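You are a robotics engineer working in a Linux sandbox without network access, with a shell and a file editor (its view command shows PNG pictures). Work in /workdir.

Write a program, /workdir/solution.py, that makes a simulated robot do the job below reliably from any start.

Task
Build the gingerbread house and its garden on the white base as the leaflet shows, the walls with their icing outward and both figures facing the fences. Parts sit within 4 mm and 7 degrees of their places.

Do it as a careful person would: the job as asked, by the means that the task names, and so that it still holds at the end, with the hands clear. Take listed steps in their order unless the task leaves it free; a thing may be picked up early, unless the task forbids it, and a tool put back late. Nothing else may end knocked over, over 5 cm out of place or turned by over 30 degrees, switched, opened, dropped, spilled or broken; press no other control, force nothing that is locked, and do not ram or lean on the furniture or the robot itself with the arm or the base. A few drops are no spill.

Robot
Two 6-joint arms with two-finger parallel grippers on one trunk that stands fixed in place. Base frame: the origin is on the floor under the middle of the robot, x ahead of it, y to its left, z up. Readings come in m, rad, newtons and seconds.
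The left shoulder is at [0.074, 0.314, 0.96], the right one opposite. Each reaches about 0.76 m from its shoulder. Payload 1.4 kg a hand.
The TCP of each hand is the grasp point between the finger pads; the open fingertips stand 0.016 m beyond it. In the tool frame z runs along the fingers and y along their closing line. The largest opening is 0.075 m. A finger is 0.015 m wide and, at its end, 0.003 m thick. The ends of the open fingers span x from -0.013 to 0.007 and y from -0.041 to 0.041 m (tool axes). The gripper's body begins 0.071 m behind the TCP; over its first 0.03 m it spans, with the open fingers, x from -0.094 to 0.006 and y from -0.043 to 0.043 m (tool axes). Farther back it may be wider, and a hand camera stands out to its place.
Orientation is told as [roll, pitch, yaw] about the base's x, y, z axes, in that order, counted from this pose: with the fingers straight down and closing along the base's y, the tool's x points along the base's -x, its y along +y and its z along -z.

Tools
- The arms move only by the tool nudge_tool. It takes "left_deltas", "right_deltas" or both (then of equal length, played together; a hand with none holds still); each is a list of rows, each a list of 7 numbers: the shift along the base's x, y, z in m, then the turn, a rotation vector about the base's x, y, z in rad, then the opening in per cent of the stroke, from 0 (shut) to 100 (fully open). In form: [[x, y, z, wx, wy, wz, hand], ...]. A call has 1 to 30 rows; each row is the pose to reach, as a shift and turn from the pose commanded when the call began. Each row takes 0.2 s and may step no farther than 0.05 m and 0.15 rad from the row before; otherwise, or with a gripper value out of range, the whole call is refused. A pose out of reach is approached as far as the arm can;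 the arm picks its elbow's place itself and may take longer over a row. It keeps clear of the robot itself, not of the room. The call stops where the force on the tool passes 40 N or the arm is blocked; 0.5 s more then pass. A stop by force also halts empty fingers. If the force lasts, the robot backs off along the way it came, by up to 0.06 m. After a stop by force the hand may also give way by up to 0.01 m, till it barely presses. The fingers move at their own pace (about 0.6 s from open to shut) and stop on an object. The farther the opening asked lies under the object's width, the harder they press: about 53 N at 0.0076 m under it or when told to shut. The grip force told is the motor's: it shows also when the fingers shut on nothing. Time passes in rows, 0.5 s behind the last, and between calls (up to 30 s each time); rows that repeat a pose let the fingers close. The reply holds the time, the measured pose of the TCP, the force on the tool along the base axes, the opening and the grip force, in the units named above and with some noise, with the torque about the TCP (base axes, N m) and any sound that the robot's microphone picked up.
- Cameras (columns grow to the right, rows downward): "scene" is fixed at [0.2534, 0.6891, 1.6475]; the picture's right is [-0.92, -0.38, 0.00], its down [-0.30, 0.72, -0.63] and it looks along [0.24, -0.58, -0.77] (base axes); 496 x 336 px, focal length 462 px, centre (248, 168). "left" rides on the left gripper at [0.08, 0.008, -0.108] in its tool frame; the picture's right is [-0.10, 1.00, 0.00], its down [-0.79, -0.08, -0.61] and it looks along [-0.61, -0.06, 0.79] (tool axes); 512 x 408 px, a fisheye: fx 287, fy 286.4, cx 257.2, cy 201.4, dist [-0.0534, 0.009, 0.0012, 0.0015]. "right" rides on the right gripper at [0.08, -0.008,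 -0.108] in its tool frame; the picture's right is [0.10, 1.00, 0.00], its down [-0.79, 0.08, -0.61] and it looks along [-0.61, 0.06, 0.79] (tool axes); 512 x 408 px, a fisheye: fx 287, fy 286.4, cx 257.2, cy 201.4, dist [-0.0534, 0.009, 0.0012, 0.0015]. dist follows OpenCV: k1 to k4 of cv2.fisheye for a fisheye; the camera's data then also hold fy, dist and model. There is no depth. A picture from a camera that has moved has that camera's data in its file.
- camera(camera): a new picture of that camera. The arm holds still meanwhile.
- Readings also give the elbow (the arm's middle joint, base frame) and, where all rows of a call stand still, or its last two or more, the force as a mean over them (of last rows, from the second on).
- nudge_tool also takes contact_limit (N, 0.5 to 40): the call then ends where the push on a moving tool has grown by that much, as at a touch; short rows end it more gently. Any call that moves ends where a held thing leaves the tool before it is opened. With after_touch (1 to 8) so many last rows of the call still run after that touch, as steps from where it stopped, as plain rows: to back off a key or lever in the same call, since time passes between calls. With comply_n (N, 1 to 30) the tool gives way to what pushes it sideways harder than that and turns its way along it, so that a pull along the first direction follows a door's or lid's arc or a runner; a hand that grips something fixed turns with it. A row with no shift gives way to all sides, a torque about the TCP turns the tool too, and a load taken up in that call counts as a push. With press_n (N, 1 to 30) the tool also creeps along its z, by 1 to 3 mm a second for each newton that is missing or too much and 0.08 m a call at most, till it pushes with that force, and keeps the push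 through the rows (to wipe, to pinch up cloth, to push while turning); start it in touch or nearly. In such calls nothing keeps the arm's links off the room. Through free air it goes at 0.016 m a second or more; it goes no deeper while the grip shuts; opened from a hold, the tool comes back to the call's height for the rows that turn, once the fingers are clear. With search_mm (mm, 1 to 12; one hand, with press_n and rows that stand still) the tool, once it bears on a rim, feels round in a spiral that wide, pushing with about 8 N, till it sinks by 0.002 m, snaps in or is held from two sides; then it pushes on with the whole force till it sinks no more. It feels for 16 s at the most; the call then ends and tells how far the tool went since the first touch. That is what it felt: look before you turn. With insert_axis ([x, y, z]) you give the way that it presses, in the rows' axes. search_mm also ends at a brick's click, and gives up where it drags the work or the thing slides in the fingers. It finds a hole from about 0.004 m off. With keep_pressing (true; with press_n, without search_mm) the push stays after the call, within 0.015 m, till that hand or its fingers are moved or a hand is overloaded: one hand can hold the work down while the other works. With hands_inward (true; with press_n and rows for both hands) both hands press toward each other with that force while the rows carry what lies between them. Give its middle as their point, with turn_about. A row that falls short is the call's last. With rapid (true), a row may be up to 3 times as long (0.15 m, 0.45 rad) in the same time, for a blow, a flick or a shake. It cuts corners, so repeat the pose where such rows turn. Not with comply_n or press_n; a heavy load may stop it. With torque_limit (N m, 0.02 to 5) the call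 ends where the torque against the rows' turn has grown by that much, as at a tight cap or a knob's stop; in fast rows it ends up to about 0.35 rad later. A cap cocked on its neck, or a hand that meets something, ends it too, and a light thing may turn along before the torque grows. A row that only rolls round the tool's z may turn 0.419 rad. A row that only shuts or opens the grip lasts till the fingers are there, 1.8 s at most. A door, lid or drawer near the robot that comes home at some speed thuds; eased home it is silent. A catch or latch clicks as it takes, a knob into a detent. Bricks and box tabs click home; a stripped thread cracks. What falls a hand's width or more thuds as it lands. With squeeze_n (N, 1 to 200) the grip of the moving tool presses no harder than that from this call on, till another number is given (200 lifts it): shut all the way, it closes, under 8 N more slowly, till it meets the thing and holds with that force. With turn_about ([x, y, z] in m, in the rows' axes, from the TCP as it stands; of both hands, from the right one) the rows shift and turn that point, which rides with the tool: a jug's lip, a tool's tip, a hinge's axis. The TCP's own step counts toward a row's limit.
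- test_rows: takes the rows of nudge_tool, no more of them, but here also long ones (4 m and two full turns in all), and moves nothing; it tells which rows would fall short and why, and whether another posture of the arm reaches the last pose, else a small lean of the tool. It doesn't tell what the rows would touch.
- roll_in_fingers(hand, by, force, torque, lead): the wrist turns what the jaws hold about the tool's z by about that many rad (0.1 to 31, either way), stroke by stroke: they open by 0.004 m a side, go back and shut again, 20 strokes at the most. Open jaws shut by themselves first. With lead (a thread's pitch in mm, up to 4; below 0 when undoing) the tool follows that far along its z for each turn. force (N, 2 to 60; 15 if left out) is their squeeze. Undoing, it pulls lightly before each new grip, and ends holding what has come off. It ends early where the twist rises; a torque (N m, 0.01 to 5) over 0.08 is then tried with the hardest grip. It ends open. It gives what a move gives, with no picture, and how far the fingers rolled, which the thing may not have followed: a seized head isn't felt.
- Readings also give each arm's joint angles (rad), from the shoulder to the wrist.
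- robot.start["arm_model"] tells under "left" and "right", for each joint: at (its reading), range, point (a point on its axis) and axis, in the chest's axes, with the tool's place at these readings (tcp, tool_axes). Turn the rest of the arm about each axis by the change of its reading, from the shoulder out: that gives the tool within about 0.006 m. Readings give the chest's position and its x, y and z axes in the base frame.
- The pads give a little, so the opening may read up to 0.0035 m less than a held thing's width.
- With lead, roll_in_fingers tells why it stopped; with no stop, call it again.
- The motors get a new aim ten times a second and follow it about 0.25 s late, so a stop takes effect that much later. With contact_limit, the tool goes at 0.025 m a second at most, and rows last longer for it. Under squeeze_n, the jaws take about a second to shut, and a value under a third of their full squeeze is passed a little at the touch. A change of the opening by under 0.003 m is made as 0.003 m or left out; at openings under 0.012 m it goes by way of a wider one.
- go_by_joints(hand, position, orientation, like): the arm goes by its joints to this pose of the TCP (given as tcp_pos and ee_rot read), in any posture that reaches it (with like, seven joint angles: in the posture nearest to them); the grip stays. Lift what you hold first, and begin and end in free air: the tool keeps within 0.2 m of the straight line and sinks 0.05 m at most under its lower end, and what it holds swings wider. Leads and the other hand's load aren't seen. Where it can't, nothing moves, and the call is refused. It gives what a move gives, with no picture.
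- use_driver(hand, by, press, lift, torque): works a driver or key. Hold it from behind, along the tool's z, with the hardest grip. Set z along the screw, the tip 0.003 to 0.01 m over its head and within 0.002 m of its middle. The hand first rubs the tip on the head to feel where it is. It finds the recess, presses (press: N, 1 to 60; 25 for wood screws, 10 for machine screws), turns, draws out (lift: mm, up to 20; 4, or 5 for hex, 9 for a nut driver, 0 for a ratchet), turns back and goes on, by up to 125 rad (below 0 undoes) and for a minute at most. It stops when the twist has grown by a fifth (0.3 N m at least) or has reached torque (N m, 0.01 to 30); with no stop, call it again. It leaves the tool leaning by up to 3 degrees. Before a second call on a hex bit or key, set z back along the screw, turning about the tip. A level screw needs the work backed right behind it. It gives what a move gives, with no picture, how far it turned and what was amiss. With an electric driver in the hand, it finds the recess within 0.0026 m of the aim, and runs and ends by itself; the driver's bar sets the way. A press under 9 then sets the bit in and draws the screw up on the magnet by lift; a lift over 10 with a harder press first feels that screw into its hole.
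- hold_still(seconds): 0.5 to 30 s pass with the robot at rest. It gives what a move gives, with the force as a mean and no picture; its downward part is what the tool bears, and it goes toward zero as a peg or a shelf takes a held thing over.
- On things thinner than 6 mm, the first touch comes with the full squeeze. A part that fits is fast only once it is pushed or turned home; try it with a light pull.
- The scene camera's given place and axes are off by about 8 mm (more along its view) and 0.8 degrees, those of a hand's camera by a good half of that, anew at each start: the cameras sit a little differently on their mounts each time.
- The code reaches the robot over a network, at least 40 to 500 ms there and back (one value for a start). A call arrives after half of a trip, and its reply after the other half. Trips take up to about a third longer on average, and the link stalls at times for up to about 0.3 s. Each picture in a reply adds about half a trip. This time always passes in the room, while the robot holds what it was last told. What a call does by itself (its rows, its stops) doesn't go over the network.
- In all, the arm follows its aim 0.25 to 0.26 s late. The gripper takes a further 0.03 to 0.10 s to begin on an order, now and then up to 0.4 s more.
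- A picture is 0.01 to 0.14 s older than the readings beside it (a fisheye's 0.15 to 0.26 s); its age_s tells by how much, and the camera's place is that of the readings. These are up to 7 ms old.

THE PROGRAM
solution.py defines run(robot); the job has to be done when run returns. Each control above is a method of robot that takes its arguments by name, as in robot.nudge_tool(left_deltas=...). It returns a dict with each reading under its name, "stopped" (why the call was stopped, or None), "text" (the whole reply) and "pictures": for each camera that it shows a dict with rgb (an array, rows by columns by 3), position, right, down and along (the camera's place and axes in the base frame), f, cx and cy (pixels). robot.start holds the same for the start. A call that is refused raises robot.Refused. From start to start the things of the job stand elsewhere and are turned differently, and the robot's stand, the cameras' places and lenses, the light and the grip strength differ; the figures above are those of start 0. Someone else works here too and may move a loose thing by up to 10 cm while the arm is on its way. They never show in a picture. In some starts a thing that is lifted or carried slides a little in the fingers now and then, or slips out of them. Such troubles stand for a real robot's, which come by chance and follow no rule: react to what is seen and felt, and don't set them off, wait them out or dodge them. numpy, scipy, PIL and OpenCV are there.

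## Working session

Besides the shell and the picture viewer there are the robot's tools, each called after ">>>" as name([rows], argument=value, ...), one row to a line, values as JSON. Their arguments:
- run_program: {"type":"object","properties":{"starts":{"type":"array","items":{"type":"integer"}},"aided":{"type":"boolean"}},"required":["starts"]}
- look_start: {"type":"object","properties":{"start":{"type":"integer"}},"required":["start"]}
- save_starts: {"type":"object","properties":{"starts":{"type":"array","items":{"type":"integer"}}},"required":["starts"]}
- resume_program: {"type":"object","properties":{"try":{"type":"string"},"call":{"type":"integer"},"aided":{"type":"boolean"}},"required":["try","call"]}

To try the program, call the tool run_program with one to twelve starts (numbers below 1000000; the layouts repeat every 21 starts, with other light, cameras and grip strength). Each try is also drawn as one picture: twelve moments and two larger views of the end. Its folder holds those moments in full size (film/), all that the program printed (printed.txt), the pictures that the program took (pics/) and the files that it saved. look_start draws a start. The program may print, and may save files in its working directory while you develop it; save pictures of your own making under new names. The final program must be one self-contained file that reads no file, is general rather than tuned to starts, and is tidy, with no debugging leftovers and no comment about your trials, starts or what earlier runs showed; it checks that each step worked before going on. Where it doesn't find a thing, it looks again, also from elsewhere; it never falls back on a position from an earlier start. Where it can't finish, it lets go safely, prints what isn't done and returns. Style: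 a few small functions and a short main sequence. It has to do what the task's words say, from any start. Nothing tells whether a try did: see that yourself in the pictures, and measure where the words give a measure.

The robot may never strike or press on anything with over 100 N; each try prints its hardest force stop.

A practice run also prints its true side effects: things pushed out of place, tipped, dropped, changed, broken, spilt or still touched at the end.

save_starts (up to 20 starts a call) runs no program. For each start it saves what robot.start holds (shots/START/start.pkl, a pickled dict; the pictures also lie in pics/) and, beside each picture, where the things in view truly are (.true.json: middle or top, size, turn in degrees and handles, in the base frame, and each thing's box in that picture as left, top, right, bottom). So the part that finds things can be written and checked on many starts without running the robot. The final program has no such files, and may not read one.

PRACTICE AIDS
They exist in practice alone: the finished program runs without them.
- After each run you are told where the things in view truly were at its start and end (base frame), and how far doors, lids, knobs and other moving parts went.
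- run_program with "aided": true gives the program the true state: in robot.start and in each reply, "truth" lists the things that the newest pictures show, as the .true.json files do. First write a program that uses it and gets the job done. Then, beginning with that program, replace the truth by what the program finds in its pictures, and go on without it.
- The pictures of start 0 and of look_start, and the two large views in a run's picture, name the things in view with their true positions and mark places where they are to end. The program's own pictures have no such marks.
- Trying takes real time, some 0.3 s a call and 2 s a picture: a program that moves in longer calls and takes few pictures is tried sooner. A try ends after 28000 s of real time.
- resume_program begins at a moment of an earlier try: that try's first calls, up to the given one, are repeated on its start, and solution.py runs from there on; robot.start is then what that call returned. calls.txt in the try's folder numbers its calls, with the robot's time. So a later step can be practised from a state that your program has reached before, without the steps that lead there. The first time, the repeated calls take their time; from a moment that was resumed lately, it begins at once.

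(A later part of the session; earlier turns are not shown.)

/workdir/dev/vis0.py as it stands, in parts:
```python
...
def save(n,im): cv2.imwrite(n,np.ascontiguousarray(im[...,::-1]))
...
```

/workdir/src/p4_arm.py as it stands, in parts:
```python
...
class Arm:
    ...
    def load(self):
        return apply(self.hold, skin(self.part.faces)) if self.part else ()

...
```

```bash
cd /workdir; cat src/p8_skills.py src/p9_main.py dev/harness.py dev/m6.py dev/m4.py dev/mk.sh dev/off.py dev/pl.py dev/show.py dev/ed.py
```

```text
# ---------------------------------------------------------------- picking up and putting down

def sway(part, seat, scale=1):
    """How a part may have moved where it rests."""
    if seat.depth:
        return loose([part], part.pose, np.array([1, 1.5, 0.7]) * scale, np.array([0.4, 3, 0.6]) * scale)
    return loose([part], pose(part.middle), np.array([2, 2, 1]) * scale, np.array([1, 1, 2]) * scale)


def check_hold(scene, arms):
    """Looks at the kit and at how the part sits in the first arm's hand."""
    arm, part, views = arms[0], arms[0].part, scene.look(*arms)
    pads, expected, fits = arm.tool @ pose(Z * PAD), part.pose, []
    for scale, reaches in ((1, (10, 4)), (4, (36, 14, 4))):
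        part.pose, freedom = expected, loose([part], pads, np.array([2, 0.7, 2]) * scale, np.array([0.6, 3, 0.6]) * scale)
        if part.name in ('roof', 'stick'):
            freedom = {part: np.c_[freedom[part], loose([part], expected, 0, Z * 2 * scale)[part]]}
        fits.append((scene.refine(views, part, freedom, reaches) - 0.02 * scale, part.pose))
        if fits[0][0] > 0.45:
            break
    part.pose = leaders(fits)[0][1]
    arm.hold = inv(arm.tool) @ part.pose
    note('hold %s %.1f N' % (' '.join('%.2f' % f[0] for f in fits), arm.squeeze), arm.grip0 @ arm.hold, arm.part)


def close_in(arm, cage):
    """Brings the open fingers along their length to a pose."""
    arm.glide([cage @ BACK, cage @ pose(-Z * 12 * MM)], 0.3)
    for _ in range(4):
        arm.approach(cage @ pose(-Z * 12 * MM), cage)
        note('cage', inv(cage) @ arm.tool)
        if gap(arm.tool @ pose(Z * PAD), cage @ pose(Z * PAD))[0] < 2 * MM:
            return


def pick(scene, leg):
    part, arm, stance, seat = leg.part, leg.arm, leg.source, leg.part.seat
    scene.park(scene.other(arm))
    scene.travel(arm, arm.joints(seat.pose @ stance.cage @ BACK)[0], stance.opening)
    share = scene.refine(scene.look(arm), part, sway(part, seat))
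    note('rest %.2f' % share, inv(seat.pose) @ part.pose, part)
    if share < 0.3 and not seat.depth:
        raise Lost(part)
    close_in(arm, part.pose @ stance.cage)
    if stance.lean:
        arm.glide([seat.pose @ stance.slant @ leg.grip], 0.15)
    if not arm.pinch(leg.width):
        arm.glide([part.pose @ stance.cage, part.pose @ stance.cage @ BACK], 0.2)
        raise Lost(part)
    off = inv((seat.pose if stance.lean else part.pose) @ stance.slant @ leg.grip) @ arm.tool
    arm.part, arm.hold, part.seat = part, inv(leg.grip @ pose(off[:3, 3] * (1, 0, 1), rotvec(off) * Y)), None
    arm.grip0 = leg.grip
    arm.glide([seat.pose @ place @ inv(seat.pose) @ arm.tool for place in seat.way[::-1]], 0.25 if len(seat.way) == 1 else 0.12)
    note('lifted %.1f mm %.1f N' % (arm.opening / MM, arm.squeeze))


class Fitting:
    """Putting the part in an arm's hand on a seat, with the other arm watching."""

    def __init__(self, scene, arm, stance):
        self.scene, self.arm, self.part, self.stance, self.seat = scene, arm, arm.part, stance, stance.seat
        self.rest, self.leaning = sunk(self.seat, stance.lean), spin(Y, stance.lean)
        self.ends = self.part.points[self.part.points[:, 2] < (1 * MM if self.seat.depth else 1)]
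        scene.travel(arm, arm.joints(self.tool(self.seat.way[0]))[0])
        self.arms = scene.watch(arm, self.part, [self.tool(place) for place in self.seat.way + [pose(), self.seat.above(min(self.seat.depth, 0.04))]])
        check_hold(scene, self.arms)

    def tool(self, place):
        return self.seat.pose @ place @ self.leaning @ inv(self.arm.hold)

    def place(self):
        return inv(self.seat.pose) @ self.arm.tool @ self.arm.hold @ inv(self.leaning)

    def offsets(self):
        return apply(self.place(), self.ends) - self.ends

    def lower(self, height):
        self.arm.glide([pose(Z * (height - (self.offsets() @ self.seat.up).mean())) @ self.arm.tool], 0.08)

    def hover(self, attempt):
        """Comes to just over the seat; tells whether the part is seen to be in line with it."""
        way, hover = self.seat.way, self.seat.above(self.seat.depth + 5 * MM)
        if len(way) > 1:
            self.arm.glide([self.tool(place) for place in (way[-2::-1][:-1] if attempt else way[:1])], 0.2)
            self.arm.approach(self.tool(pose(Z * 15 * MM) @ way[1]), self.tool(way[1]))
            self.arm.glide([self.tool(place) for place in way[2:] + [hover]], 0.12)
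        else:
            self.arm.approach(self.tool(way[0]), self.tool(hover))
        check_hold(self.scene, self.arms)
        note('hover', self.place())
        if self.seat.depth:
            return (abs(self.offsets()).max(0)[:2] < np.array([1.3, 1.7]) * MM * (1 + attempt / 5)).all()
        return np.linalg.norm(self.offsets() - hover[:3, 3], axis=1).max() < 2.6 * MM * (1 + attempt / 5)

    def sink(self, catch):
        """Lowers the part past a height where it may catch, rubbing it to and fro if it does."""
        height = max(self.rest - 3 * MM, catch - 8 * MM)
        self.lower(height)
        for size in (2, 3.5, 0):
            check_hold(self.scene, self.arms)
            note('down', self.place())
            if self.offsets()[:, 2].max() < max(self.rest + 2 * MM, catch - 4 * MM):
                return True
            if size:
                self.arm.glide([self.tool(spot(x * size, y * size, height / MM)) for x, y in ((1, 0), (-1, 0), (0, 1), (0, -1), (0, 0))], 0.06)
        return False

    def release(self):
        self.lower(self.rest - 0.5 * MM * (not self.seat.depth))
        note('home', self.place())
        self.arm.let_go(self.stance.opening)
        self.part.seat, self.part.pose = self.seat, self.seat.pose
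        if self.stance.lean:
            self.arm.glide([self.seat.pose @ self.stance.cage], 0.12)
        self.arm.glide([self.arm.tool @ BACK], 0.3)


def put(scene, arm, stance):
    fitting = Fitting(scene, arm, stance)
    part, seat = fitting.part, fitting.seat
    if not any(fitting.hover(attempt) and all(map(fitting.sink, seat.catches)) for attempt in range(8)):
        arm.glide([fitting.tool(place) for place in seat.way[::-1]], 0.12)
        raise Trouble(f'the {part.name} does not go into its place')
    fitting.release()
    share = scene.refine(scene.look(*fitting.arms), part, loose([part], part.pose, (1, 1.5, 3), (3, 4, 0.6)) if seat.depth else sway(part, seat, 1.5))
    note('placed %.2f' % share, inv(seat.pose) @ part.pose, part)


def pull_base(scene, distance):
    """Draws the base nearer by the ledge between a fence's slot and its edge."""
    base, room, shift = scene.base, scene.room(scene.base), pose(-scene.board.pose[:3, 0] * distance)
    holds = np.array([tool_on((-102, y, BASE_TOP), yaw, tilt) for y in (30, -30) for yaw in (0, 180) for tilt in range(-20, 21, 5)])
    options = []
    for arm in scene.arms:
        q, leeway = arm.joints(np.array([base.pose @ holds, base.pose @ holds @ BACK, shift @ base.pose @ holds]))
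        clear = room.clearance(arm_points(arm, q, 21 * MM)).min(0)
        options += [(min(a, 20 * MM) + min(b, 6 * MM) - 0.1 * (1 + hold[2, 2]), arm, hold) for a, b, hold in zip(leeway.min(0), clear, holds) if min(a, b) > 2 * MM]
    if not options:
        raise Trouble('the base is out of reach')
    _, arm, hold = leaders(options)[0]
    scene.park(scene.other(arm))
    scene.travel(arm, arm.joints(base.pose @ hold @ BACK)[0], 21 * MM)
    scene.look(arm)
    close_in(arm, base.pose @ hold)
    arm.jaws(11 * MM)
    note('ledge %.1f mm %.1f N' % (arm.opening / MM, arm.squeeze))
    start, aim = arm.tool, arm.tool
    for _ in range(12):
        left = distance - (start - arm.tool)[:3, 3] @ scene.board.pose[:3, 0]
        note('pull %.1f %s' % (left / MM, arm.reply[arm.name + '_wrist_force']), inv(start) @ arm.tool)
        if left < 3 * MM:
            break
        aim = pose(-scene.board.pose[:3, 0] * min(left, 15 * MM)) @ aim
        arm.send(arm.joints(blend(arm.tool_at(arm.aim - arm.droop), aim, np.linspace(0.2, 1, 5)))[0] + arm.droop)
    base.pose = pose((arm.tool - start)[:3, 3] * (1, 1, 0)) @ base.pose
    arm.let_go(21 * MM)
    arm.glide([arm.tool @ BACK], 0.2)
    scene.look(arm, reaches=(40, 14, 4), slid=6)
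    note('base', inv(scene.board.pose) @ base.pose)
    scene.look(arm)
    note('base', inv(scene.board.pose) @ base.pose)


# ---------------------------------------------------------------- the job

def leaflet(base):
    """The leaflet's steps in their order: the kind of part, and the seats that would do for it."""
    def slot(x, y, yaws=(0, 180), depth=GROOVE, **more):
        return [Seat(base, spot(x, y, BASE_TOP - GROOVE, yaw), depth, 8, **more) for yaw in yaws]

    def on_top(place):
        return [Seat(base, place @ spot(0, 0, 0, yaw)) for yaw in (0, 180)]

    under_hooks = [[spot(12, 0, 80, turn), spot(12, 0, 22, turn), spot(0, 0, 24)] for turn in (28, -28)]
    return [('gable', slot(84.5, 0, [180])), ('gable', slot(-14.5, 0, [0])),
            *[('wall', [seat for way in under_hooks for seat in slot(35, 44.5 * side, [-90 * side], way=way)]) for side in (-1, 1)],
            *[('roof', on_top(spot(35, 30 * side, 94.5) @ spin(X, -side * 38.07 * DEG))) for side in (1, -1)],
            ('chimney', on_top(spot(35, 0, 115.2))),
            ('forked tree', slot(40, -114)), ('pointed tree', slot(40, -114, (90, -90), 80, way=[spot(0, 0, 100)], catches=(44, GROOVE))),
            ('figure', slot(-45, -114, [0])), ('figure', slot(0, 112, [0])),
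            ('stick', slot(-85, 120, range(0, 360, 90))), ('fence', slot(-90, 52)), ('fence', slot(-90, -52))]


def survey(scene):
    for arm in scene.arms:
        arm.follow([inverse(pose((0.24, 0.5 * arm.side, 0.99)) @ FINGERS_DOWN, arm.side)[0]])
    scene.find_kit()
    for arm in scene.arms:
        scene.park(scene.other(arm))
        scene.calibrate(arm)
    checkpoint(scene, 'calibrated')
    for part in scene.parts:
        if not part.seat:
            find(scene, part)


def bring(scene, parts, goals):
    """Brings the handiest of the parts to one of the goals."""
    for _ in range(8):
        leg = cheapest(plan(scene, part, goals) for part in parts)
        if leg.cost == np.inf:
            raise Trouble(f'no arm can bring the {leg.part.name} to its place')
        say(leg.part.name, desc(leg))
        parts = [leg.part]
        try:
            pick(scene, leg)
            put(scene, leg.arm, leg.target)
        except Lost as lost:
            say('LOST', lost)
            if leg.arm.part:
                leg.part.pose = leg.arm.tool @ leg.arm.hold
                leg.arm.let_go(40 * MM)
            find(scene, lost.part)
        checkpoint(scene, 'put')
        if leg.part.seat in goals:
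            return leg.part
    raise Trouble(f'the {parts[0].name} could not be brought to its place')


def draw_near(scene):
    """Pulls a base that stands far off nearer, after clearing the gap before it."""
    if scene.base.pose[0, 3] > 0.54:
        for part in scene.parts:
            x, y, _ = at(inv(scene.base.pose), part.middle) / MM
            if not part.seat.depth and x < -110 and abs(y) < 175:
                places = free_places(scene, scene.room(part), part)
                bring(scene, [part], [seat for seat in places if seat.up[2] > 0.9 and abs(seat.place[1, 3]) > 200 * MM])
        pull_base(scene, 42 * MM)
# dev harness: appended to the sources; logs, checkpoints, overlays
import pickle,time,sys,os,traceback,json
np.set_printoptions(precision=1,suppress=True,linewidth=220)
class Spy:
    def __init__(s,robot,n=0): s.robot=robot;s.start=robot.start;s.Refused=robot.Refused;s.n=n;s.truth={};s.log=[]
    def __getattr__(s,k):
        f=getattr(s.robot,k)
        def g(**kw):
            s.n+=1;r=f(**kw)
            if k=='camera': s.truth=r.get('truth')
            else: s.log.append((s.n,kw,{a:b for a,b in r.items() if a not in('pictures','truth')}))
            if r.get('stopped'): say('STOPPED',r['stopped'])
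            return r
        return g
OUT=None;SPY=None;T0=time.time()
def say(*a):
    print('[%d]'%SPY.n,*a,file=OUT,flush=True)
def six(t): return '%s %s'%(t[:3,3]*1e3,rotvec(t)/DEG)
NAMES={'roof':'roof panel','forked tree':'forked','pointed tree':'pointed'}
def note(tag,t=None,part=None):
    e=''
    if part is not None:
        P=outline_points(part.faces);c=at(part.pose,(P.min(0)+P.max(0))/2);tr=truth(NAMES.get(part.name,part.name),c)
        if tr: e='| est-true %s yaw %.1f tilt %.0f/%s'%((c-tr['centre'])*1e3,(np.degrees(np.arctan2(part.pose[1,0],part.pose[0,0]))-tr['yaw']+45)%90-45,np.degrees(np.arccos(min(1,part.pose[2,2]))),tr['tilt'])
    say(' ',tag,six(t) if t is not None else '',e)
def truth(name,near):
    tr=SPY.truth;tr=tr.get('things',tr) if isinstance(tr,dict) else tr
    c=[t for t in tr or [] if name in t['name']]
    return min(c,key=lambda t:np.linalg.norm(np.array(t['centre'])-near)) if c else None
def strip(scene):
    for a in scene.arms: a.robot=None;a.reply={k:v for k,v in a.reply.items() if k not in('pictures','truth')}
class Pk(pickle.Pickler):
    def persistent_id(s,o):
        if isinstance(o,type) and o.__name__ in('Arm','Scene','Seat','Body','View','Face') and globals().get(o.__name__) is o: return 'c'+o.__name__
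        if isinstance(o,Spy): return 'spy'
        if isinstance(o,list):
            for k,v in dict(SHAPES,board=BOARD,base=BASE,table=TABLE).items():
                if o is v: return 'f'+k
class Un(pickle.Unpickler):
    def persistent_load(s,p): return SPY if p=='spy' else globals()[p[1:]] if p[0]=='c' else dict(SHAPES,board=BOARD,base=BASE,table=TABLE)[p[1:]]
def checkpoint(scene,tag):
    for a in scene.arms: a.reply={k:v for k,v in a.reply.items() if k not in('pictures','truth')}
    with open('ck_%d.pkl'%SPY.n,'wb') as f: Pk(f).dump(scene)
    say('CHECKPOINT',tag,'real %.0f cpu %.0f clock %.0f'%(time.time()-T0,time.process_time(),max(a.reply['clock'] for a in scene.arms)))
def restore(f):
    scene=Un(open(f,'rb')).load()
    for b in scene.parts+[scene.board,scene.base]: b.points=outline_points(b.faces)
    for a in scene.arms:
        if not hasattr(a,'friction'): a.friction,a.droop=np.array([5, 15, 10, 9, 9.5, 8]) * 1e-3, np.array([0, -3.5, -6, 0, 0, 0]) * 1e-3
    return scene
SHOTS=[]
_fit=fit
def fit(views,bodies,masks,freedoms,reaches=(14,4)):
    r=_fit(views,bodies,masks,freedoms,reaches)
    for v in views:
        if not hasattr(v,'n'): v.n=SPY.n
        SHOTS.append((v.n,v.pose.copy(),[(b.name,b.pose.copy()) for b in bodies+masks],[m.pose.copy() for m in v.masks],{b.name:a for b,a in r[1].items() if b.name in('base','board')}))
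    return r
def begin(robot,n=0):
    global OUT,SPY
    OUT=open('out.txt','w');SPY=Spy(robot,n);return SPY
def finish():
    pickle.dump((SHOTS,SPY.log),open('log.pkl','wb'));say('END real %.0f cpu %.0f'%(time.time()-T0,time.process_time()))
def desc(l):
    if l.source is None: l=l._replace(source=l.target)
    g=l.grip;return str((at(g,Z*PAD)*1e3).round())+' %s c%.1f tilt%3d cam%s lean %d/%d open %d/%d to %s'%(l.arm.name[0],l.cost,np.degrees(np.arccos(-g[2,2])),'dn' if g[2,0]<0 else 'up',round(l.source.lean/DEG),round(l.target.lean/DEG),l.source.opening/MM,l.target.opening/MM,(l.target.seat.place[:2,3]*1e3).round())
def run(robot):
    robot=begin(robot)
    try:
        S=Scene(robot);survey(S);checkpoint(S,'found')
        for p in S.parts[11:]: note('FOUND '+p.name,inv(S.board.pose)@p.pose,p)
        draw_near(S);checkpoint(S,'near');done=[]
        for kind,goals in leaflet(S.base):
            try: done.append(bring(S,[p for p in S.parts if p.name==kind and p not in done],goals))
            except Trouble as e:
                say('TROUBLE',e)
                if any(a.part for a in S.arms): break
        for a in S.arms: S.park(a)
    except Exception: say(traceback.format_exc())
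    finally: finish()
def run(robot):
    robot=begin(robot,0);RES=[]
    try:
        S=Scene(robot);st=int(os.getcwd().split('start')[1]);rng=np.random.default_rng(st);L,R=S.arms
        def go(arm,o):
            t=arm.reply['clock'];b=arm.opening;r=robot.nudge_tool(**{arm.name+'_deltas':[[0,0,0,0,0,0,o/.75]]});arm.read(r);arm.grip=o*MM
            if r['stopped']: arm.sent,arm.aim=forward(arm.q,arm.side),arm.q
            return (b*1e3,o,arm.opening*1e3,arm.squeeze,r['clock']-t,bool(r['stopped']))
        if st==32:
            for k in range(230):
                a=go(L,rng.uniform(10,32));RES.append((-1,0)+a+go(L,rng.uniform(4,7.5)))
            return
        for arm in S.arms: arm.follow([inverse(pose((0.24, 0.5 * arm.side, 0.99)) @ FINGERS_DOWN, arm.side)[0]])
        S.find_kit()
        for j,(i,arm,z) in enumerate(((2,L,48),(3,L,48),(1,L,80),(0,L,80),(4,L,45),(5,L,45),(8,R,36),(9,R,60))):
            p=S.parts[i];T=p.pose@spot(0,0,z)@FINGERS_DOWN@spin(Z,np.pi/2)@pose(-Z*PAD)
            if arm.joints(T)[1]<0.002: T=T@spin(Z,np.pi)
            S.park(S.other(arm));S.travel(arm,arm.joints(T@BACK)[0],0.03);S.look(arm,reaches=(30,10,4));arm.glide([T@BACK,T@pose(-Z*0.012)],0.3)
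            for k in range(40):
                if k%8==0: arm.jaws(0.028);arm.approach(T@pose(-Z*0.012),T@pose(Y*rng.uniform(-1.5,1.5)*MM))
                a=go(arm,rng.uniform(10,32));b=go(arm,6.6);RES.append((i,k)+a+b)
                if b[3]>12 or b[2]<6.4 and b[3]<2 or len(RES)>190: break
            arm.jaws(0.03);arm.glide([T@BACK],0.4)
            if len(RES)>190: break
    except Exception: say(traceback.format_exc())
    finally: pickle.dump(RES,open('R.pkl','wb'));finish()
#!/bin/bash
# usage: dev/mk.sh main.py  -> solution.py = sources + harness + main
cd /workdir; (echo "import os; os.environ['OMP_NUM_THREADS']=os.environ['OPENBLAS_NUM_THREADS']='1'"; cat src/p*.py; echo; echo 'cv2.setNumThreads(1)'; cat dev/harness.py "$1") > solution.py; python3 -c "import ast;ast.parse(open('/workdir/solution.py').read())"
# offline helpers: scene from a checkpoint, placed views from the log
exec(open('/workdir/dev/base.py').read())
FACES=dict(SHAPES,board=BOARD,base=BASE,table=TABLE)
class Un(pickle.Unpickler):
    def persistent_load(s,p): return None if p=='spy' else globals()[p[1:]] if p[0]=='c' else FACES[p[1:]]
def folder(run): return glob.glob('/workdir/runs/'+run.replace('_','_start'))[0]
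def scene_of(run,n=None):
    fs=sorted(glob.glob(folder(run)+'/ck_*.pkl'),key=lambda f:int(f.split('_')[-1][:-4]));f=fs[0] if n is None else [x for x in fs if int(x.split('_')[-1][:-4])<=n][-1]
    S=Un(open(f,'rb')).load()
    for b in S.parts+[S.board,S.base]: b.points=outline_points(b.faces)
    return S
def logged(run):
    run=folder(run);SH,LOG=pickle.load(open(run+'/log.pkl','rb'))
    calls=[int(l.split()[0]) for l in open(run+'/calls.txt') if l.strip().endswith('camera')]
    pics=sorted([f for f in glob.glob(run+'/pics/*.png') if not os.path.basename(f).startswith('000')],key=lambda f:int(os.path.basename(f).split('_')[0]))
    return SH,dict(zip(calls[::-1],pics[::-1])),LOG
HANDS=[PALM]+FINGERS+[PALM]+FINGERS+[CAMERA]+[CUBE]*8
def view_of(SH,files,n):
    v=load(files[n]);c=[x for x in SH if x[0] in(n,n+1)];c=[x for x in c if x[0]==n] or c
    d=[np.linalg.norm(x[1][:3,3]-v.pose[:3,3]) for x in c];x=[x for x,e in zip(c,d) if e<min(d)+0.01][-1]
    v.pose=x[1];v.masks=[Body('h',f,p) for f,p in zip(HANDS,x[3])];v.bodies=[Body(k,FACES[k],p) for k,p in x[2] if k in FACES];return v
def note(tag,t=None,part=None): print('  ',tag,'' if t is None else '%s %s'%(t[:3,3]*1e3,rotvec(t)/DEG))
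def scene_at(run,n):
    class R: pass
    r=R();r.start=pickle.load(open('/workdir/shots/0/start.pkl','rb'));S=Scene(r);SH,files,LOG=logged(run);x=[x for x in SH if x[0]<=n][-1]
    for b,(k,p) in zip([S.board,S.base]+S.parts,x[2]): b.pose=p
    return S,SH,files
exec(open('/workdir/dev/base.py').read())
def desc(l):
    g=l.grip;return '%s:%s%.1f t%d %s%s'%(l.part.name[:3],l.arm.name[0],l.cost,np.degrees(np.arccos(-g[2,2])),'L%d/%d'%(round(l.source.lean/DEG),round(l.target.lean/DEG)) if l.source.lean or l.target.lean else '','' if l.target.seat in goals else '>%s'%(l.target.seat.place[:2,3]*1e3).round())
class R: pass
def loose_of(s):
    T={}
    for f in glob.glob(f'/workdir/shots/{s}/pics/*.true.json'):
        d=json.load(open(f));d=d.get('things',d) if isinstance(d,dict) else d
        for t in d: T[t['name'],tuple(np.round(t['centre'],3))]=t
    return [t for t in T.values() if 'roof' in t['name']]+[t for t in T.values() if 'chim' in t['name']]
def setup(s,pull=None):
    r=R();r.start=pickle.load(open(f'/workdir/shots/{s}/start.pkl','rb'));S=Scene(r);K=pose((*ORG[s],.752));S.board.pose=K
    S.base.pose=pose(pull if pull is not None else -X*(0.042 if ORG[s][0]>.54 else 0))@K
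    for p in S.parts[:11]: p.pose=p.seat.pose
    for p,t in zip(S.parts[11:],loose_of(s)):
        c=np.array(t['centre']);rest=pose() if t['tilt']<45 else RESTS['chimney'][1 if s==2 else 2]
        if s in(0,10) and p.name=='chimney': c[:2]=at(K,(-.13,-.25,0))[:2]
        p.pose=lying(p,np.r_[c[:2],.752 if t['tilt']<45 else .74],rest,{2:18+90,12:0,15:-63}[s] if t['tilt']>45 else t['yaw']+90);p.seat=Seat(S.board,inv(K)@p.pose)
    return S
# usage: show.py run scale cols n1 n2 ...   (n with suffix r = raw, no overlay); crops round the middle if scale>1.5
exec(open('/workdir/dev/base.py').read())
run=sys.argv[1];run=run if '/' in run else glob.glob('/workdir/runs/'+run.replace('_','_start'))[0];s=float(sys.argv[2]);cols=int(sys.argv[3])
SH,LOG=pickle.load(open(run+'/log.pkl','rb'));FACES=dict(SHAPES,board=BOARD,base=BASE,table=TABLE)
calls=[int(l.split()[0]) for l in open(run+'/calls.txt') if l.strip().endswith('camera')]
pics=sorted([f for f in glob.glob(run+'/pics/*.png') if not os.path.basename(f).startswith('000')],key=lambda f:int(os.path.basename(f).split('_')[0]))
files=dict(zip(calls[::-1],pics[::-1]))
ims=[]
for a in sys.argv[4:]:
    n=int(a.rstrip('r'));v=load(files[n]);sh=[x for x in SH if x[0]==n]
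    B=[]
    if sh and not a.endswith('r'):
        _,v.pose,bs,hs,ag=sh[-1];B=[Body(k,FACES[k],p) for k,p in bs if k in FACES]+[Body('h',f,p) for f,p in zip([PALM]+FINGERS,hs)]
    im=overlay(v,B,s,gain=min(2,0.75/np.percentile(v.rgb,80)))
    if s>1.5: h,w=im.shape[:2];im=np.ascontiguousarray(im[int(h*.22):int(h*.9),int(w*.24):int(w*.76)])
    cv2.putText(im,a,(5,18),0,0.6,(0,255,255),2);ims.append(im)
mont(ims,'/workdir/tmp/m.png',cols)
def sub(f,a,b):
    f='/workdir/src/'+[x for x in __import__('os').listdir('/workdir/src') if x.startswith(f)][0]
    s=open(f).read();assert s.count(a)==1,(f,a,s.count(a));open(f,'w').write(s.replace(a,b))
def cut(f,a,b,new):
    f='/workdir/src/'+[x for x in __import__('os').listdir('/workdir/src') if x.startswith(f)][0]
    s=open(f).read();i=s.index(a);j=s.index(b,i) if b else len(s);open(f,'w').write(s[:i]+new+s[j:])
```

```bash
cd /workdir; ls runs | tr '\n' ' '; python3 - <<'E'
import pickle,numpy as np
np.set_printoptions(precision=2,suppress=True,linewidth=200)
R=pickle.load(open('runs/029_start53/R.pkl','rb'))
for r in R[:70]: print('%d %2d | %5.2f ask %5.2f -> %5.2f %4.1fN %.2fs %d| ask %4.1f -> %5.2f %4.1fN %.2fs %d  ph %.2f'%(r[0],r[1],r[2],r[3],r[4],r[5],r[6],r[7],r[9],r[10],r[11],r[12],r[13],(r[4]-r[9])%1))
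E
```

```text
002_start1 003_start11 004_start11 005_start11 006_start11 007_start11 007_start3 008_start3 009_start14 009_start3 010_start14 010_start3 011_start3 012_start14 012_start3 013_start11 013_start14 013_start3 014_start11 015_start11 016_start11 017_start11 018_start11 018_start6 018_start7 019_start11 019_start14 019_start3 020_start11 021_start11 021_start3 022_start11 023_start11 024_start11 024_start2 024_start6 025_start6 026_start111 026_start32 026_start48 026_start65 026_start91 027_start32 027_start53 027_start74 028_start11 028_start14 028_start3 029_start32 029_start53 029_start74 030_start0 030_start12 030_start2 030_start6 031_start0 031_start1 031_start11 031_start13 031_start7 031_start8 032_start0 032_start11 2  0 | 27.40 ask 25.82 -> 27.40  0.0N 0.80s 0| ask  6.6 ->  7.00  1.4N 0.90s 0  ph 0.80
2  1 |  7.00 ask 17.28 -> 16.80  0.2N 1.00s 0| ask  6.6 ->  6.60  4.1N 1.20s 0  ph 0.20
2  2 |  6.60 ask 30.53 -> 30.80  0.1N 0.90s 0| ask  6.6 ->  7.30  0.0N 1.00s 0  ph 0.20
2  3 |  7.30 ask 12.31 -> 12.20  0.0N 0.90s 0| ask  6.6 ->  7.00  1.1N 0.80s 0  ph 0.60
2  4 |  7.00 ask 24.66 -> 24.80  0.0N 1.00s 0| ask  6.6 ->  6.60  4.3N 0.90s 0  ph 0.20
2  5 |  6.60 ask 28.02 -> 27.70  0.0N 1.00s 0| ask  6.6 ->  7.30  0.1N 1.00s 0  ph 0.10
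2  6 |  7.30 ask 25.21 -> 25.30  0.0N 0.90s 0| ask  6.6 ->  7.00  1.4N 1.00s 0  ph 0.70
2  7 |  7.00 ask 31.96 -> 32.00  0.1N 0.90s 0| ask  6.6 ->  6.60  4.5N 1.00s 0  ph 0.40
2  8 | 27.70 ask 16.42 -> 16.70  0.1N 1.00s 0| ask  6.6 ->  6.60  0.1N 1.60s 0  ph 0.10
2  9 |  6.60 ask 16.63 -> 16.70  0.0N 0.90s 0| ask  6.6 ->  7.30  0.1N 0.80s 0  ph 0.10
2 10 |  7.30 ask 23.20 -> 23.30  0.0N 1.00s 0| ask  6.6 ->  6.60  0.1N 0.90s 0  ph 0.70
2 11 |  6.60 ask 23.85 -> 23.60  0.1N 1.00s 0| ask  6.6 ->  7.10  0.0N 1.00s 0  ph 0.00
2 12 |  7.10 ask 14.01 -> 14.10  0.1N 0.70s 0| ask  6.6 ->  6.10  0.0N 0.80s 0  ph 0.50
3  0 | 27.20 ask 29.73 -> 30.30  0.1N 0.80s 0| ask  6.6 ->  7.00  1.8N 1.00s 0  ph 0.70
3  1 |  7.00 ask 25.50 -> 25.80  0.0N 0.90s 0| ask  6.6 ->  6.60  4.7N 1.00s 0  ph 0.20
3  2 |  6.60 ask 11.76 -> 11.60  0.0N 0.90s 0| ask  6.6 ->  7.30  0.1N 1.00s 0  ph 0.00
3  3 |  7.30 ask 27.72 -> 27.40  0.1N 1.00s 0| ask  6.6 ->  7.00  1.7N 0.90s 0  ph 0.80
3  4 |  7.00 ask 18.23 -> 17.90  0.1N 1.00s 0| ask  6.6 ->  6.60  4.5N 0.90s 0  ph 0.30
3  5 |  6.60 ask 11.78 -> 11.70  0.0N 0.80s 0| ask  6.6 ->  7.30  0.0N 1.00s 0  ph 0.10
3  6 |  7.30 ask 10.45 -> 10.40  0.1N 1.20s 0| ask  6.6 ->  7.00  1.2N 1.30s 0  ph 0.80
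3  7 |  7.00 ask 25.15 -> 24.80  0.1N 1.00s 0| ask  6.6 ->  6.60  4.4N 0.90s 0  ph 0.20
3  8 | 27.70 ask 27.68 -> 27.70  0.0N 0.80s 0| ask  6.6 ->  7.30  0.0N 0.90s 0  ph 0.10
3  9 |  7.30 ask 21.07 -> 21.30  0.1N 1.00s 0| ask  6.6 ->  7.00  1.0N 0.90s 0  ph 0.70
3 10 |  7.00 ask 29.56 -> 29.90  0.2N 1.00s 0| ask  6.6 ->  6.60  4.6N 1.00s 0  ph 0.30
3 11 |  6.60 ask 31.81 -> 31.60  0.1N 0.90s 0| ask  6.6 ->  7.30  0.1N 1.00s 0  ph 0.00
3 12 |  7.30 ask 17.74 -> 17.30  0.0N 1.00s 0| ask  6.6 ->  7.00  1.3N 0.90s 0  ph 0.70
3 13 |  7.00 ask 12.37 -> 11.90  0.0N 0.80s 0| ask  6.6 ->  6.60  4.1N 0.90s 0  ph 0.30
3 14 |  6.60 ask 30.09 -> 29.80  0.1N 1.00s 0| ask  6.6 ->  7.50  0.1N 1.00s 0  ph 0.20
3 15 |  7.50 ask 20.73 -> 20.40  0.0N 0.90s 0| ask  6.6 ->  7.00  1.1N 5.60s 0  ph 0.80
3 16 | 28.10 ask 26.21 -> 28.10  0.1N 0.80s 0| ask  6.6 ->  6.60  4.2N 0.90s 0  ph 0.50
3 17 |  6.60 ask 10.98 -> 10.70  0.1N 0.80s 0| ask  6.6 ->  7.50  0.0N 1.30s 0  ph 0.10
3 18 |  7.50 ask 28.15 -> 28.40  0.0N 1.00s 0| ask  6.6 ->  7.00  0.3N 5.50s 0  ph 0.80
3 19 |  7.00 ask 23.79 -> 24.00  0.0N 1.00s 0| ask  6.6 ->  6.60  3.9N 0.90s 0  ph 0.40
3 20 |  6.60 ask 20.45 -> 20.70  0.1N 1.00s 0| ask  6.6 ->  7.50  0.1N 1.00s 0  ph 0.10
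3 21 |  7.50 ask 24.73 -> 24.50  0.0N 0.90s 0| ask  6.6 ->  7.00  1.1N 5.60s 0  ph 0.90
3 22 |  7.00 ask 23.42 -> 23.00  0.1N 1.00s 0| ask  6.6 ->  6.60  3.5N 0.90s 0  ph 0.40
3 23 |  6.60 ask 21.26 -> 21.80  0.1N 1.00s 0| ask  6.6 ->  7.50  0.0N 0.90s 0  ph 0.20
3 24 | 28.40 ask 11.97 -> 12.40  0.0N 0.90s 0| ask  6.6 ->  6.60  0.0N 1.90s 0  ph 0.80
3 25 |  6.60 ask 11.60 -> 11.60  0.1N 0.80s 0| ask  6.6 ->  7.30  0.0N 0.90s 0  ph 0.00
3 26 |  7.30 ask 29.76 -> 29.20  0.1N 1.00s 0| ask  6.6 ->  6.60  0.1N 1.00s 0  ph 0.60
3 27 |  6.60 ask 21.57 -> 21.60  0.0N 0.90s 0| ask  6.6 ->  7.10  0.2N 1.00s 0  ph 0.00
3 28 |  7.10 ask 27.76 -> 28.10  0.0N 0.90s 0| ask  6.6 ->  6.30  0.0N 1.00s 0  ph 0.50
1  0 | 27.40 ask 24.40 -> 24.30  0.0N 1.30s 0| ask  6.6 ->  7.00  1.9N 0.90s 0  ph 0.70
1  1 |  7.00 ask 23.37 -> 23.00  0.0N 1.00s 0| ask  6.6 ->  6.60  4.1N 0.90s 0  ph 0.40
1  2 |  6.60 ask 25.49 -> 25.70  0.0N 1.00s 0| ask  6.6 ->  7.50  0.1N 1.00s 0  ph 0.10
1  3 |  7.50 ask 18.54 -> 18.40  0.0N 0.90s 0| ask  6.6 ->  7.10  1.5N 5.60s 0  ph 0.80
1  4 |  7.10 ask 31.57 -> 32.10  0.1N 0.90s 0| ask  6.6 ->  6.80  3.1N 1.00s 0  ph 0.50
1  5 |  6.80 ask 21.28 -> 21.80  0.1N 1.00s 0| ask  6.6 ->  7.70  0.0N 0.90s 0  ph 0.20
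1  6 |  7.70 ask 26.31 -> 26.50  0.1N 1.00s 0| ask  6.6 ->  7.00  0.0N 1.70s 0  ph 0.90
1  7 |  7.00 ask 31.95 -> 32.00  0.1N 0.90s 0| ask  6.6 ->  6.00  0.5N 1.00s 0  ph 0.40
0  0 | 27.00 ask 19.24 -> 19.00  0.1N 0.80s 0| ask  6.6 ->  6.60  4.1N 1.00s 0  ph 0.40
0  1 |  6.60 ask 19.45 -> 19.70  0.2N 0.90s 0| ask  6.6 ->  7.50  0.0N 1.00s 0  ph 0.10
0  2 |  7.50 ask 13.76 -> 13.40  0.1N 1.00s 0| ask  6.6 ->  7.00  1.1N 5.50s 0  ph 0.80
0  3 |  7.00 ask 23.38 -> 23.00  0.0N 1.00s 0| ask  6.6 ->  6.60  3.5N 0.90s 0  ph 0.40
0  4 |  6.60 ask 19.24 -> 18.70  0.1N 1.00s 0| ask  6.6 ->  7.50  0.0N 1.20s 0  ph 0.10
0  5 |  7.50 ask 29.11 -> 29.60  0.0N 0.90s 0| ask  6.6 ->  7.00  0.7N 5.60s 0  ph 0.00
0  6 |  7.00 ask 19.18 -> 19.00  0.0N 1.00s 0| ask  6.6 ->  6.60  3.6N 0.90s 0  ph 0.40
0  7 |  6.60 ask 12.23 -> 11.70  0.1N 1.00s 0| ask  6.6 ->  7.50  0.0N 0.90s 0  ph 0.10
0  8 | 27.50 ask 16.64 -> 16.50  0.0N 0.90s 0| ask  6.6 ->  6.60  0.1N 1.90s 0  ph 0.90
0  9 |  6.60 ask 12.86 -> 12.80  0.1N 0.90s 0| ask  6.6 ->  7.50  0.0N 0.80s 0  ph 0.20
0 10 |  7.50 ask 24.57 -> 24.50  0.1N 1.00s 0| ask  6.6 ->  7.00  0.1N 1.00s 0  ph 0.90
0 11 |  7.00 ask 17.24 -> 16.80  0.1N 1.00s 0| ask  6.6 ->  5.80  0.0N 0.90s 0  ph 0.20
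4  0 | 29.80 ask 13.38 -> 13.80  0.1N 0.90s 0| ask  6.6 ->  7.00  0.0N 1.30s 0  ph 0.20
4  1 |  7.00 ask 28.76 -> 28.90  0.0N 1.00s 0| ask  6.6 ->  6.10  1.8N 0.90s 0  ph 0.30
5  0 | 27.20 ask 13.62 -> 13.30  0.1N 1.00s 0| ask  6.6 ->  7.00  2.7N 1.00s 0  ph 0.70
5  1 |  7.00 ask 13.35 -> 12.90  0.0N 0.90s 0| ask  6.6 ->  6.60  4.7N 1.00s 0  ph 0.30
5  2 |  6.60 ask 29.65 -> 29.80  0.0N 0.90s 0| ask  6.6 ->  7.50  0.0N 1.40s 0  ph 0.20
5  3 |  7.50 ask 14.26 -> 14.50  0.1N 1.00s 0| ask  6.6 ->  7.00  0.7N 5.50s 0  ph 0.90
5  4 |  7.00 ask 12.38 -> 12.10  0.0N 0.80s 0| ask  6.6 ->  6.60  4.7N 0.90s 0  ph 0.50
5  5 |  6.60 ask 17.78 -> 17.70  0.1N 0.80s 0| ask  6.6 ->  7.50  0.0N 1.00s 0  ph 0.10
```

```bash
cd /workdir; grep -n "pinch\|lifted" runs/032_start11/out.txt | head -80; grep -l squeeze_n runs/*/solution.py 2>/dev/null | head -20
```

```text
34:[78]   pinch 29: 22.4 > 7.0 mm 1.5 N 1.0 s  
35:[80]   pinch 1: 25.0 > 6.8 mm 3.0 N 1.0 s  
37:[82]   lifted 6.8 mm 3.7 N  
57:[138]   pinch 29: 22.6 > 7.0 mm 0.2 N 1.7 s  
58:[140]   pinch 1: 25.0 > 6.0 mm 0.1 N 1.0 s  
59:[142]   pinch 1: 25.0 > 6.0 mm 0.1 N 1.0 s  
60:[144]   pinch 1: 25.0 > 5.7 mm 0.7 N 1.0 s  
61:[175]   pinch 29: 22.9 > 6.0 mm 1.3 N 1.0 s  
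62:[177]   pinch 1: 25.0 > 5.2 mm 7.8 N 1.0 s  
63:[178]   lifted 5.2 mm 8.1 N  
84:[233]   pinch 29: 22.4 > 7.0 mm 1.9 N 1.0 s  
85:[235]   pinch 1: 25.0 > 6.8 mm 3.4 N 1.0 s  
87:[237]   lifted 6.8 mm 3.7 N  
107:[297]   pinch 29: 22.6 > 7.3 mm 0.0 N 1.0 s  
108:[328]   pinch 29: 19.5 > 6.5 mm 0.1 N 1.7 s  
109:[359]   pinch 29: 25.5 > 7.3 mm 0.1 N 1.0 s  
110:[390]   pinch 29: 22.4 > 6.5 mm 0.1 N 1.0 s  
111:[421]   pinch 29: 25.5 > 5.7 mm 2.6 N 1.0 s  
112:[452]   pinch 29: 22.6 > 4.9 mm 1.2 N 1.8 s  
195:[518]   pinch 0: 40.0 > 17.9 mm 8.4 N 1.2 s  
196:[519]   lifted 17.9 mm 7.6 N  
225:[552]   pinch 0: 39.0 > 17.9 mm 8.6 N 1.2 s  
226:[553]   lifted 17.9 mm 8.2 N  
247:[580]   pinch 0: 46.0 > 26.0 mm 0.4 N 5.6 s  
248:[583]   pinch 2: 41.1 > 26.0 mm 0.0 N 1.0 s  
249:[586]   pinch 2: 41.1 > 26.0 mm 0.1 N 1.0 s  
250:[589]   pinch 2: 41.1 > 25.5 mm 5.0 N 1.0 s  
251:[590]   lifted 25.7 mm 6.0 N  
274:[622]   pinch 5: 26.0 > 6.8 mm 4.8 N 1.0 s  
275:[623]   lifted 6.8 mm 4.2 N  
297:[679]   pinch 29: 22.6 > 7.0 mm 0.0 N 1.7 s  
298:[682]   pinch 2: 22.1 > 6.2 mm 0.2 N 1.0 s  
299:[685]   pinch 2: 22.1 > 6.2 mm 0.0 N 1.0 s  
300:[716]   pinch 29: 22.4 > 6.0 mm 0.2 N 1.7 s  
301:[718]   pinch 1: 25.0 > 6.0 mm 0.1 N 1.0 s  
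302:[720]   pinch 1: 25.0 > 5.2 mm 6.1 N 1.1 s  
303:[721]   lifted 5.2 mm 6.3 N  
335:[788]   pinch 29: 25.7 > 6.8 mm 0.0 N 1.7 s  
336:[819]   pinch 29: 22.6 > 7.5 mm 0.1 N 1.0 s  
337:[850]   pinch 29: 19.5 > 7.0 mm 0.0 N 1.0 s  
338:[852]   pinch 1: 25.0 > 6.0 mm 0.4 N 5.6 s  
339:[854]   pinch 1: 25.0 > 6.0 mm 0.0 N 5.6 s  
340:[856]   pinch 1: 25.0 > 5.7 mm 7.7 N 1.0 s  
341:[857]   lifted 5.7 mm 8.0 N  
365:[886]   pinch 0: 27.0 > 6.8 mm 3.3 N 1.0 s  
366:[887]   lifted 7.0 mm 4.3 N  
388:[943]   pinch 29: 30.7 > 11.7 mm 0.6 N 1.0 s  
389:[974]   pinch 29: 30.7 > 11.7 mm 0.7 N 1.0 s  
390:[1005]   pinch 29: 27.8 > 11.7 mm 0.7 N 5.6 s  
392:[1037]   pinch 29: 27.8 > 11.2 mm 4.1 N 2.0 s  
393:[1038]   lifted 11.2 mm 4.2 N  
413:[1063]   pinch 0: 27.0 > 6.8 mm 4.0 N 1.0 s  
414:[1064]   lifted 6.8 mm 4.1 N  
434:[1092]   pinch 4: 15.1 > 7.0 mm 2.6 N 1.0 s  
435:[1094]   pinch 1: 25.0 > 6.8 mm 5.0 N 1.0 s  
436:[1095]   lifted 6.8 mm 4.5 N  
runs/014_start11/solution.py
runs/015_start11/solution.py
runs/016_start11/solution.py
runs/017_start11/solution.py
runs/023_start11/solution.py
runs/024_start11/solution.py
runs/024_start2/solution.py
runs/024_start6/solution.py
runs/026_start111/solution.py
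runs/026_start32/solution.py
runs/026_start48/solution.py
runs/026_start65/solution.py
runs/026_start91/solution.py
```

```bash
cd /workdir; python3 - <<'E'
import pickle,numpy as np,cv2
np.set_printoptions(precision=2,suppress=True,linewidth=200)
R=np.array(pickle.load(open('runs/029_start32/R.pkl','rb')),float)
# cols: 2 b,3 ask,4 end,5 F,6 t,7 stop, 8 b,9 ask,10 end,11 F,12 t
im=np.full((420,1260,3),255,np.uint8)
def dot(k,x,y,t): cv2.circle(im,(int(k*420+10+x*400),int(210-y*100)),3,(0,0,255) if t>1.45 else (255,0,0),-1)
for r in R:
    dot(0,(r[8]-r[9])%1,r[10]-r[9],r[12]); dot(1,(r[3]-r[2])%1,r[4]-r[3],r[6]); dot(2,(r[9]-4)/3.5,r[10]-r[9],r[12])
for y in (110,210,310): cv2.line(im,(0,y),(1260,y),(180,180,180))
for k in range(3): cv2.line(im,(k*420,0),(k*420,420),(0,0,0))
cv2.imwrite('tmp/m.png',im)
print(np.unique(R[:,10]),np.histogram(R[:,12],[0,.8,1,1.2,1.4,1.6,2,5,9]))
print(R[R[:,12]>1.45][:,8:13])
E
grep -n -B3 -A12 "squeeze_n" runs/026_start32/solution.py | tail -50; head -c 1500 runs/026_start32/out.txt
```

```text
[3.2 3.5 3.8 4.1 4.3 4.6 4.9 5.1 5.4 5.7 5.9 6.2 6.5 6.7 7.  7.3 7.6 7.8 8.1 8.4] (array([  7,  14, 203,   5,   1,   0,   0,   0]), array([0. , 0.8, 1. , 1.2, 1.4, 1.6, 2. , 5. , 9. ]))
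[]
1108-            S.travel(arm,arm.joints(T@BACK)[0],0.03);S.look(arm)
1109-            o=[];arm.approach(T@pose(-Z*0.02),T)
1110-            for k in range(3):
1111:                arm.jaws(a*MM);t=arm.reply['clock'];arm.send([arm.aim],0,squeeze_n=n)
1112-                o.append('%.1f/%.0f %.1fs'%(arm.opening*1e3,arm.squeeze,arm.reply['clock']-t))
1113:                arm.send([arm.aim],0.025,squeeze_n=200)
1114-            say('RES',a,n,p.name,' | '.join(o))
1115-            arm.jaws(0.03);arm.glide([T@BACK],0.4)
1116-    except Exception: say(traceback.format_exc())
1117-    finally: finish()
[27] CHECKPOINT calibrated real 121 cpu 11 clock 88
[40] RES 25 5 wall 6.2/7 2.6s | 5.7/7 2.6s | 5.7/6 2.3s
[54] RES 25 7 wall 5.4/8 2.6s | 5.4/8 2.5s | 5.4/6 2.5s
[68] RES 25 10 gable 6.5/9 2.1s | 5.9/21 1.8s | 6.2/11 2.0s
[82] RES 14 5 gable 4.6/6 1.7s | 4.1/6 1.8s | 4.1/7 1.9s
[96] RES 25 3 figure 5.9/7 2.5s | 5.7/5 2.5s | 5.7/6 2.7s
[110] RES 25 5 figure 5.7/6 2.6s | 5.4/8 2.5s | 5.4/7 2.7s
[124] RES 25 7 fence 5.1/5 2.6s | 4.9/6 2.5s | 4.1/6 2.5s
[139] RES 25 10 fence 5.1/9 2.5s | 4.6/10 2.5s | 4.6/10 2.0s
[154] RES 14 5 forked tree 6.2/18 1.2s | 5.4/5 1.8s | 5.7/4 1.2s
[168] RES 25 3 pointed tree 5.1/6 2.5s | 5.1/8 2.6s | 5.1/5 2.5s
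[170] END real 315 cpu 17
```

View /workdir/tmp/m.png

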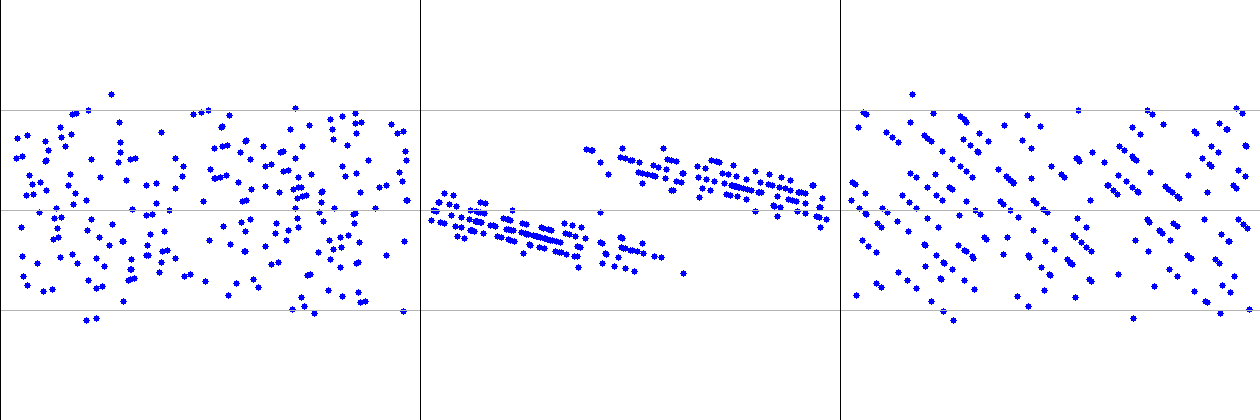

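```bash
cd /workdir; python3 - <<'E'
import pickle,numpy as np,cv2
np.set_printoptions(precision=2,suppress=True,linewidth=200)
R=np.array(pickle.load(open('runs/029_start32/R.pkl','rb')),float)
b0,a1,e1,a2,e2=R[:,2],R[:,3],R[:,4],R[:,9],R[:,10]
def best(x,name):
    P=np.linspace(0.5,4,7000);c=np.abs(np.exp(2j*np.pi*x[None]/P[:,None]).mean(1));k=c.argmax()
    print(name,'P %.3f c %.2f phase %.2f'%(P[k],c[k],np.angle(np.exp(2j*np.pi*x/P[k]).mean())/2/np.pi*P[k]))
best(e1-e2,'start-end');best(e2,'end');best(e2-b0,'end-prev');best(e2-a2,'err');best(e1-b0,'open')
import itertools
out=[]
for c in itertools.product(range(-3,4),repeat=4):
    x=e2+c[0]*e1+c[1]*a2+c[2]*b0+c[3]*a1
    for P in (1,2,2/3,4/3): out.append((abs(np.exp(2j*np.pi*x/P).mean()),c,P))
print(sorted(out)[::-1][:8])
print(R[:24,[2,3,4,6,9,10,12]])
E
```

```text
start-end P 0.603 c 0.16 phase -0.06
end P 1.303 c 0.16 phase 0.17
end-prev P 4.000 c 0.13 phase 0.43
err P 4.000 c 0.67 phase 0.04
open P 0.998 c 0.80 phase 0.04
[(np.float64(0.8244303749534695), (-2, 0, 0, 0), 2), (np.float64(0.8217183648028473), (0, 0, -2, 0), 2), (np.float64(0.5983000122653781), (-1, 0, 0, -1), 2), (np.float64(0.5874083652765653), (-1, 0, -1, 0), 1), (np.float64(0.5128386918043297), (1, 0, -2, -1), 2), (np.float64(0.4760473792964082), (-1, 0, -2, 1), 2), (np.float64(0.45738084235729914), (0, 0, -2, 0), 1), (np.float64(0.4472209175033543), (-2, 0, 0, 0), 1)]
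[[75.1  13.53 13.5   1.2   6.    7.    0.8 ]
 [ 7.   18.3  18.1   1.    5.13  5.9   1.  ]
 [ 5.9  25.11 25.1   1.    7.4   7.8   1.  ]
 [ 7.8  31.27 30.8   1.1   6.35  5.7   1.2 ]
 [ 5.7  28.26 27.8   1.    5.61  5.7   1.  ]
 [ 5.7  16.98 16.7   1.    5.9   5.4   1.  ]
 [ 5.4  23.23 23.5   1.    7.2   6.7   1.  ]
 [ 6.7  18.99 18.6   1.2   5.93  5.4   1.1 ]
 [ 5.4  19.03 19.4   1.    4.53  4.9   1.  ]
 [ 4.9  10.89 10.8   1.    4.82  3.8   1.  ]
 [ 3.8  23.37 23.8   1.    7.17  7.8   1.  ]
 [ 7.8  10.19 10.8   1.4   5.61  5.4   0.8 ]
 [ 5.4  27.88 28.4   1.    7.37  6.7   1.1 ]
 [ 6.7  13.55 13.8   0.8   4.23  3.5   0.8 ]
 [ 3.5  13.28 13.5   1.    5.14  5.1   1.1 ]
 [ 5.1  18.04 18.1   1.    6.07  5.9   1.  ]
 [ 5.9  11.03 11.1   1.    7.24  8.1   1.  ]
 [ 8.1  24.61 25.1   1.    5.87  6.2   1.  ]
 [ 6.2  31.72 32.1   1.    5.51  6.2   1.  ]
 [ 6.2  16.57 16.2   1.2   6.62  6.5   1.  ]
 [ 6.5  27.79 27.5   1.    6.51  7.    1.  ]
 [ 7.   29.04 29.2   1.    4.42  4.3   1.  ]
 [ 4.3  30.48 30.2   1.    4.95  4.6   1.  ]
 [ 4.6  23.68 23.5   1.1   4.9   5.1   1.  ]]
```

```bash
cd /workdir; grep -n "'roof': grips" runs/032_start11/solution.py; cat > tmp/g1.py <<'E'
import pickle,numpy as np,glob,cv2
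np.set_printoptions(precision=2,suppress=True,linewidth=200)
D=[]
for f in sorted(glob.glob('runs/*/log.pkl')):
    try: SH,LOG=pickle.load(open(f,'rb'))
    except Exception as e: continue
    if any('squeeze_n' in kw for n,kw,r in LOG): continue
    prev=None;ask={}
    for n,kw,r in LOG:
        for a in('left','right'):
            if a+'_deltas' in kw:
                o=kw[a+'_deltas'][-1][6]*.75
                if prev and abs(o-ask.get(a,75))>.01: D.append((int(f[5:8]),int(f.split('start')[1].split('/')[0]),n,len(kw[a+'_deltas']),prev[a+'_opening']*1e3,o,r[a+'_opening']*1e3,r[a+'_grip_force'],r['clock']-prev['clock'],prev[a+'_grip_force']))
                ask[a]=o
        prev=r
D=np.array(D);np.save('tmp/G.npy',D);print(len(D))
s,a,e,F,t=D[:,4:9].T
def c(x,P): z=np.exp(2j*np.pi*x/P).mean();return '%.2f/%.2f'%(abs(z),np.angle(z)/2/np.pi*P)
for nm,m in (('open',a>s+3),('close 3-5',(s-a>3)&(s-a<5)&(a>12)),('close 5-12',(s-a>5)&(s-a<12)&(a>12)),('close >12',(s-a>12)&(a>12)&(s<74)),('from 75',(s>74)&(a<70)),('to <12',(s-a>3)&(a<12)),('to 8-12',(s-a>3)&(a<12)&(a>8))):
  for rows in (0,1):
    k=m&(F<.5)&((D[:,3]>1)==rows)
    if k.sum(): print(nm,'multi' if rows else 'one',k.sum(),'e-s',c((e-s)[k],1),'e-2s',c((e-2*s)[k],2),'err %.2f +- %.2f'%((e-a)[k].mean(),(e-a)[k].std()))
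print(D[(s>74)&(a<70)][:,3:9][::3][:24])
E
python3 tmp/g1.py
```

```text
1069:    'roof': grips('roof', [((0, 0, 18.5), 0)], dict.fromkeys(range(0, 360, 15), 19), 48, 4),Traceback (most recent call last):
  File "/workdir/tmp/g1.py", line 13, in <module>
    if prev and abs(o-ask.get(a,75))>.01: D.append((int(f[5:8]),int(f.split('start')[1].split('/')[0]),n,len(kw[a+'_deltas']),prev[a+'_opening']*1e3,o,r[a+'_opening']*1e3,r[a+'_grip_force'],r['clock']-prev['clock'],prev[a+'_grip_force']))
                                                                                                                                                       ~^^^^^^^^^^^^^^
KeyError: 'left_opening'
```

```bash
cd /workdir; sed -i "s/        prev=r/        prev=r if 'left_opening' in r else prev/" tmp/g1.py; python3 tmp/g1.py
```

```text
Traceback (most recent call last):
  File "/workdir/tmp/g1.py", line 13, in <module>
    if prev and abs(o-ask.get(a,75))>.01: D.append((int(f[5:8]),int(f.split('start')[1].split('/')[0]),n,len(kw[a+'_deltas']),prev[a+'_opening']*1e3,o,r[a+'_opening']*1e3,r[a+'_grip_force'],r['clock']-prev['clock'],prev[a+'_grip_force']))
                                                                                                                                                       ~^^^^^^^^^^^^^^
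KeyError: 'left_opening'
```

```bash
cd /workdir; sed -i "s/        prev=r if.*/        prev={**(prev or {}),**r}/; s/if prev and abs/if prev and a+'_opening' in prev and abs/" tmp/g1.py; python3 tmp/g1.py
```

```text
Traceback (most recent call last):
  File "/workdir/tmp/g1.py", line 13, in <module>
    if prev and a+'_opening' in prev and abs(o-ask.get(a,75))>.01: D.append((int(f[5:8]),int(f.split('start')[1].split('/')[0]),n,len(kw[a+'_deltas']),prev[a+'_opening']*1e3,o,r[a+'_opening']*1e3,r[a+'_grip_force'],r['clock']-prev['clock'],prev[a+'_grip_force']))
                                                                                                                                                                                ~^^^^^^^^^^^^^^
KeyError: 'left_opening'
```

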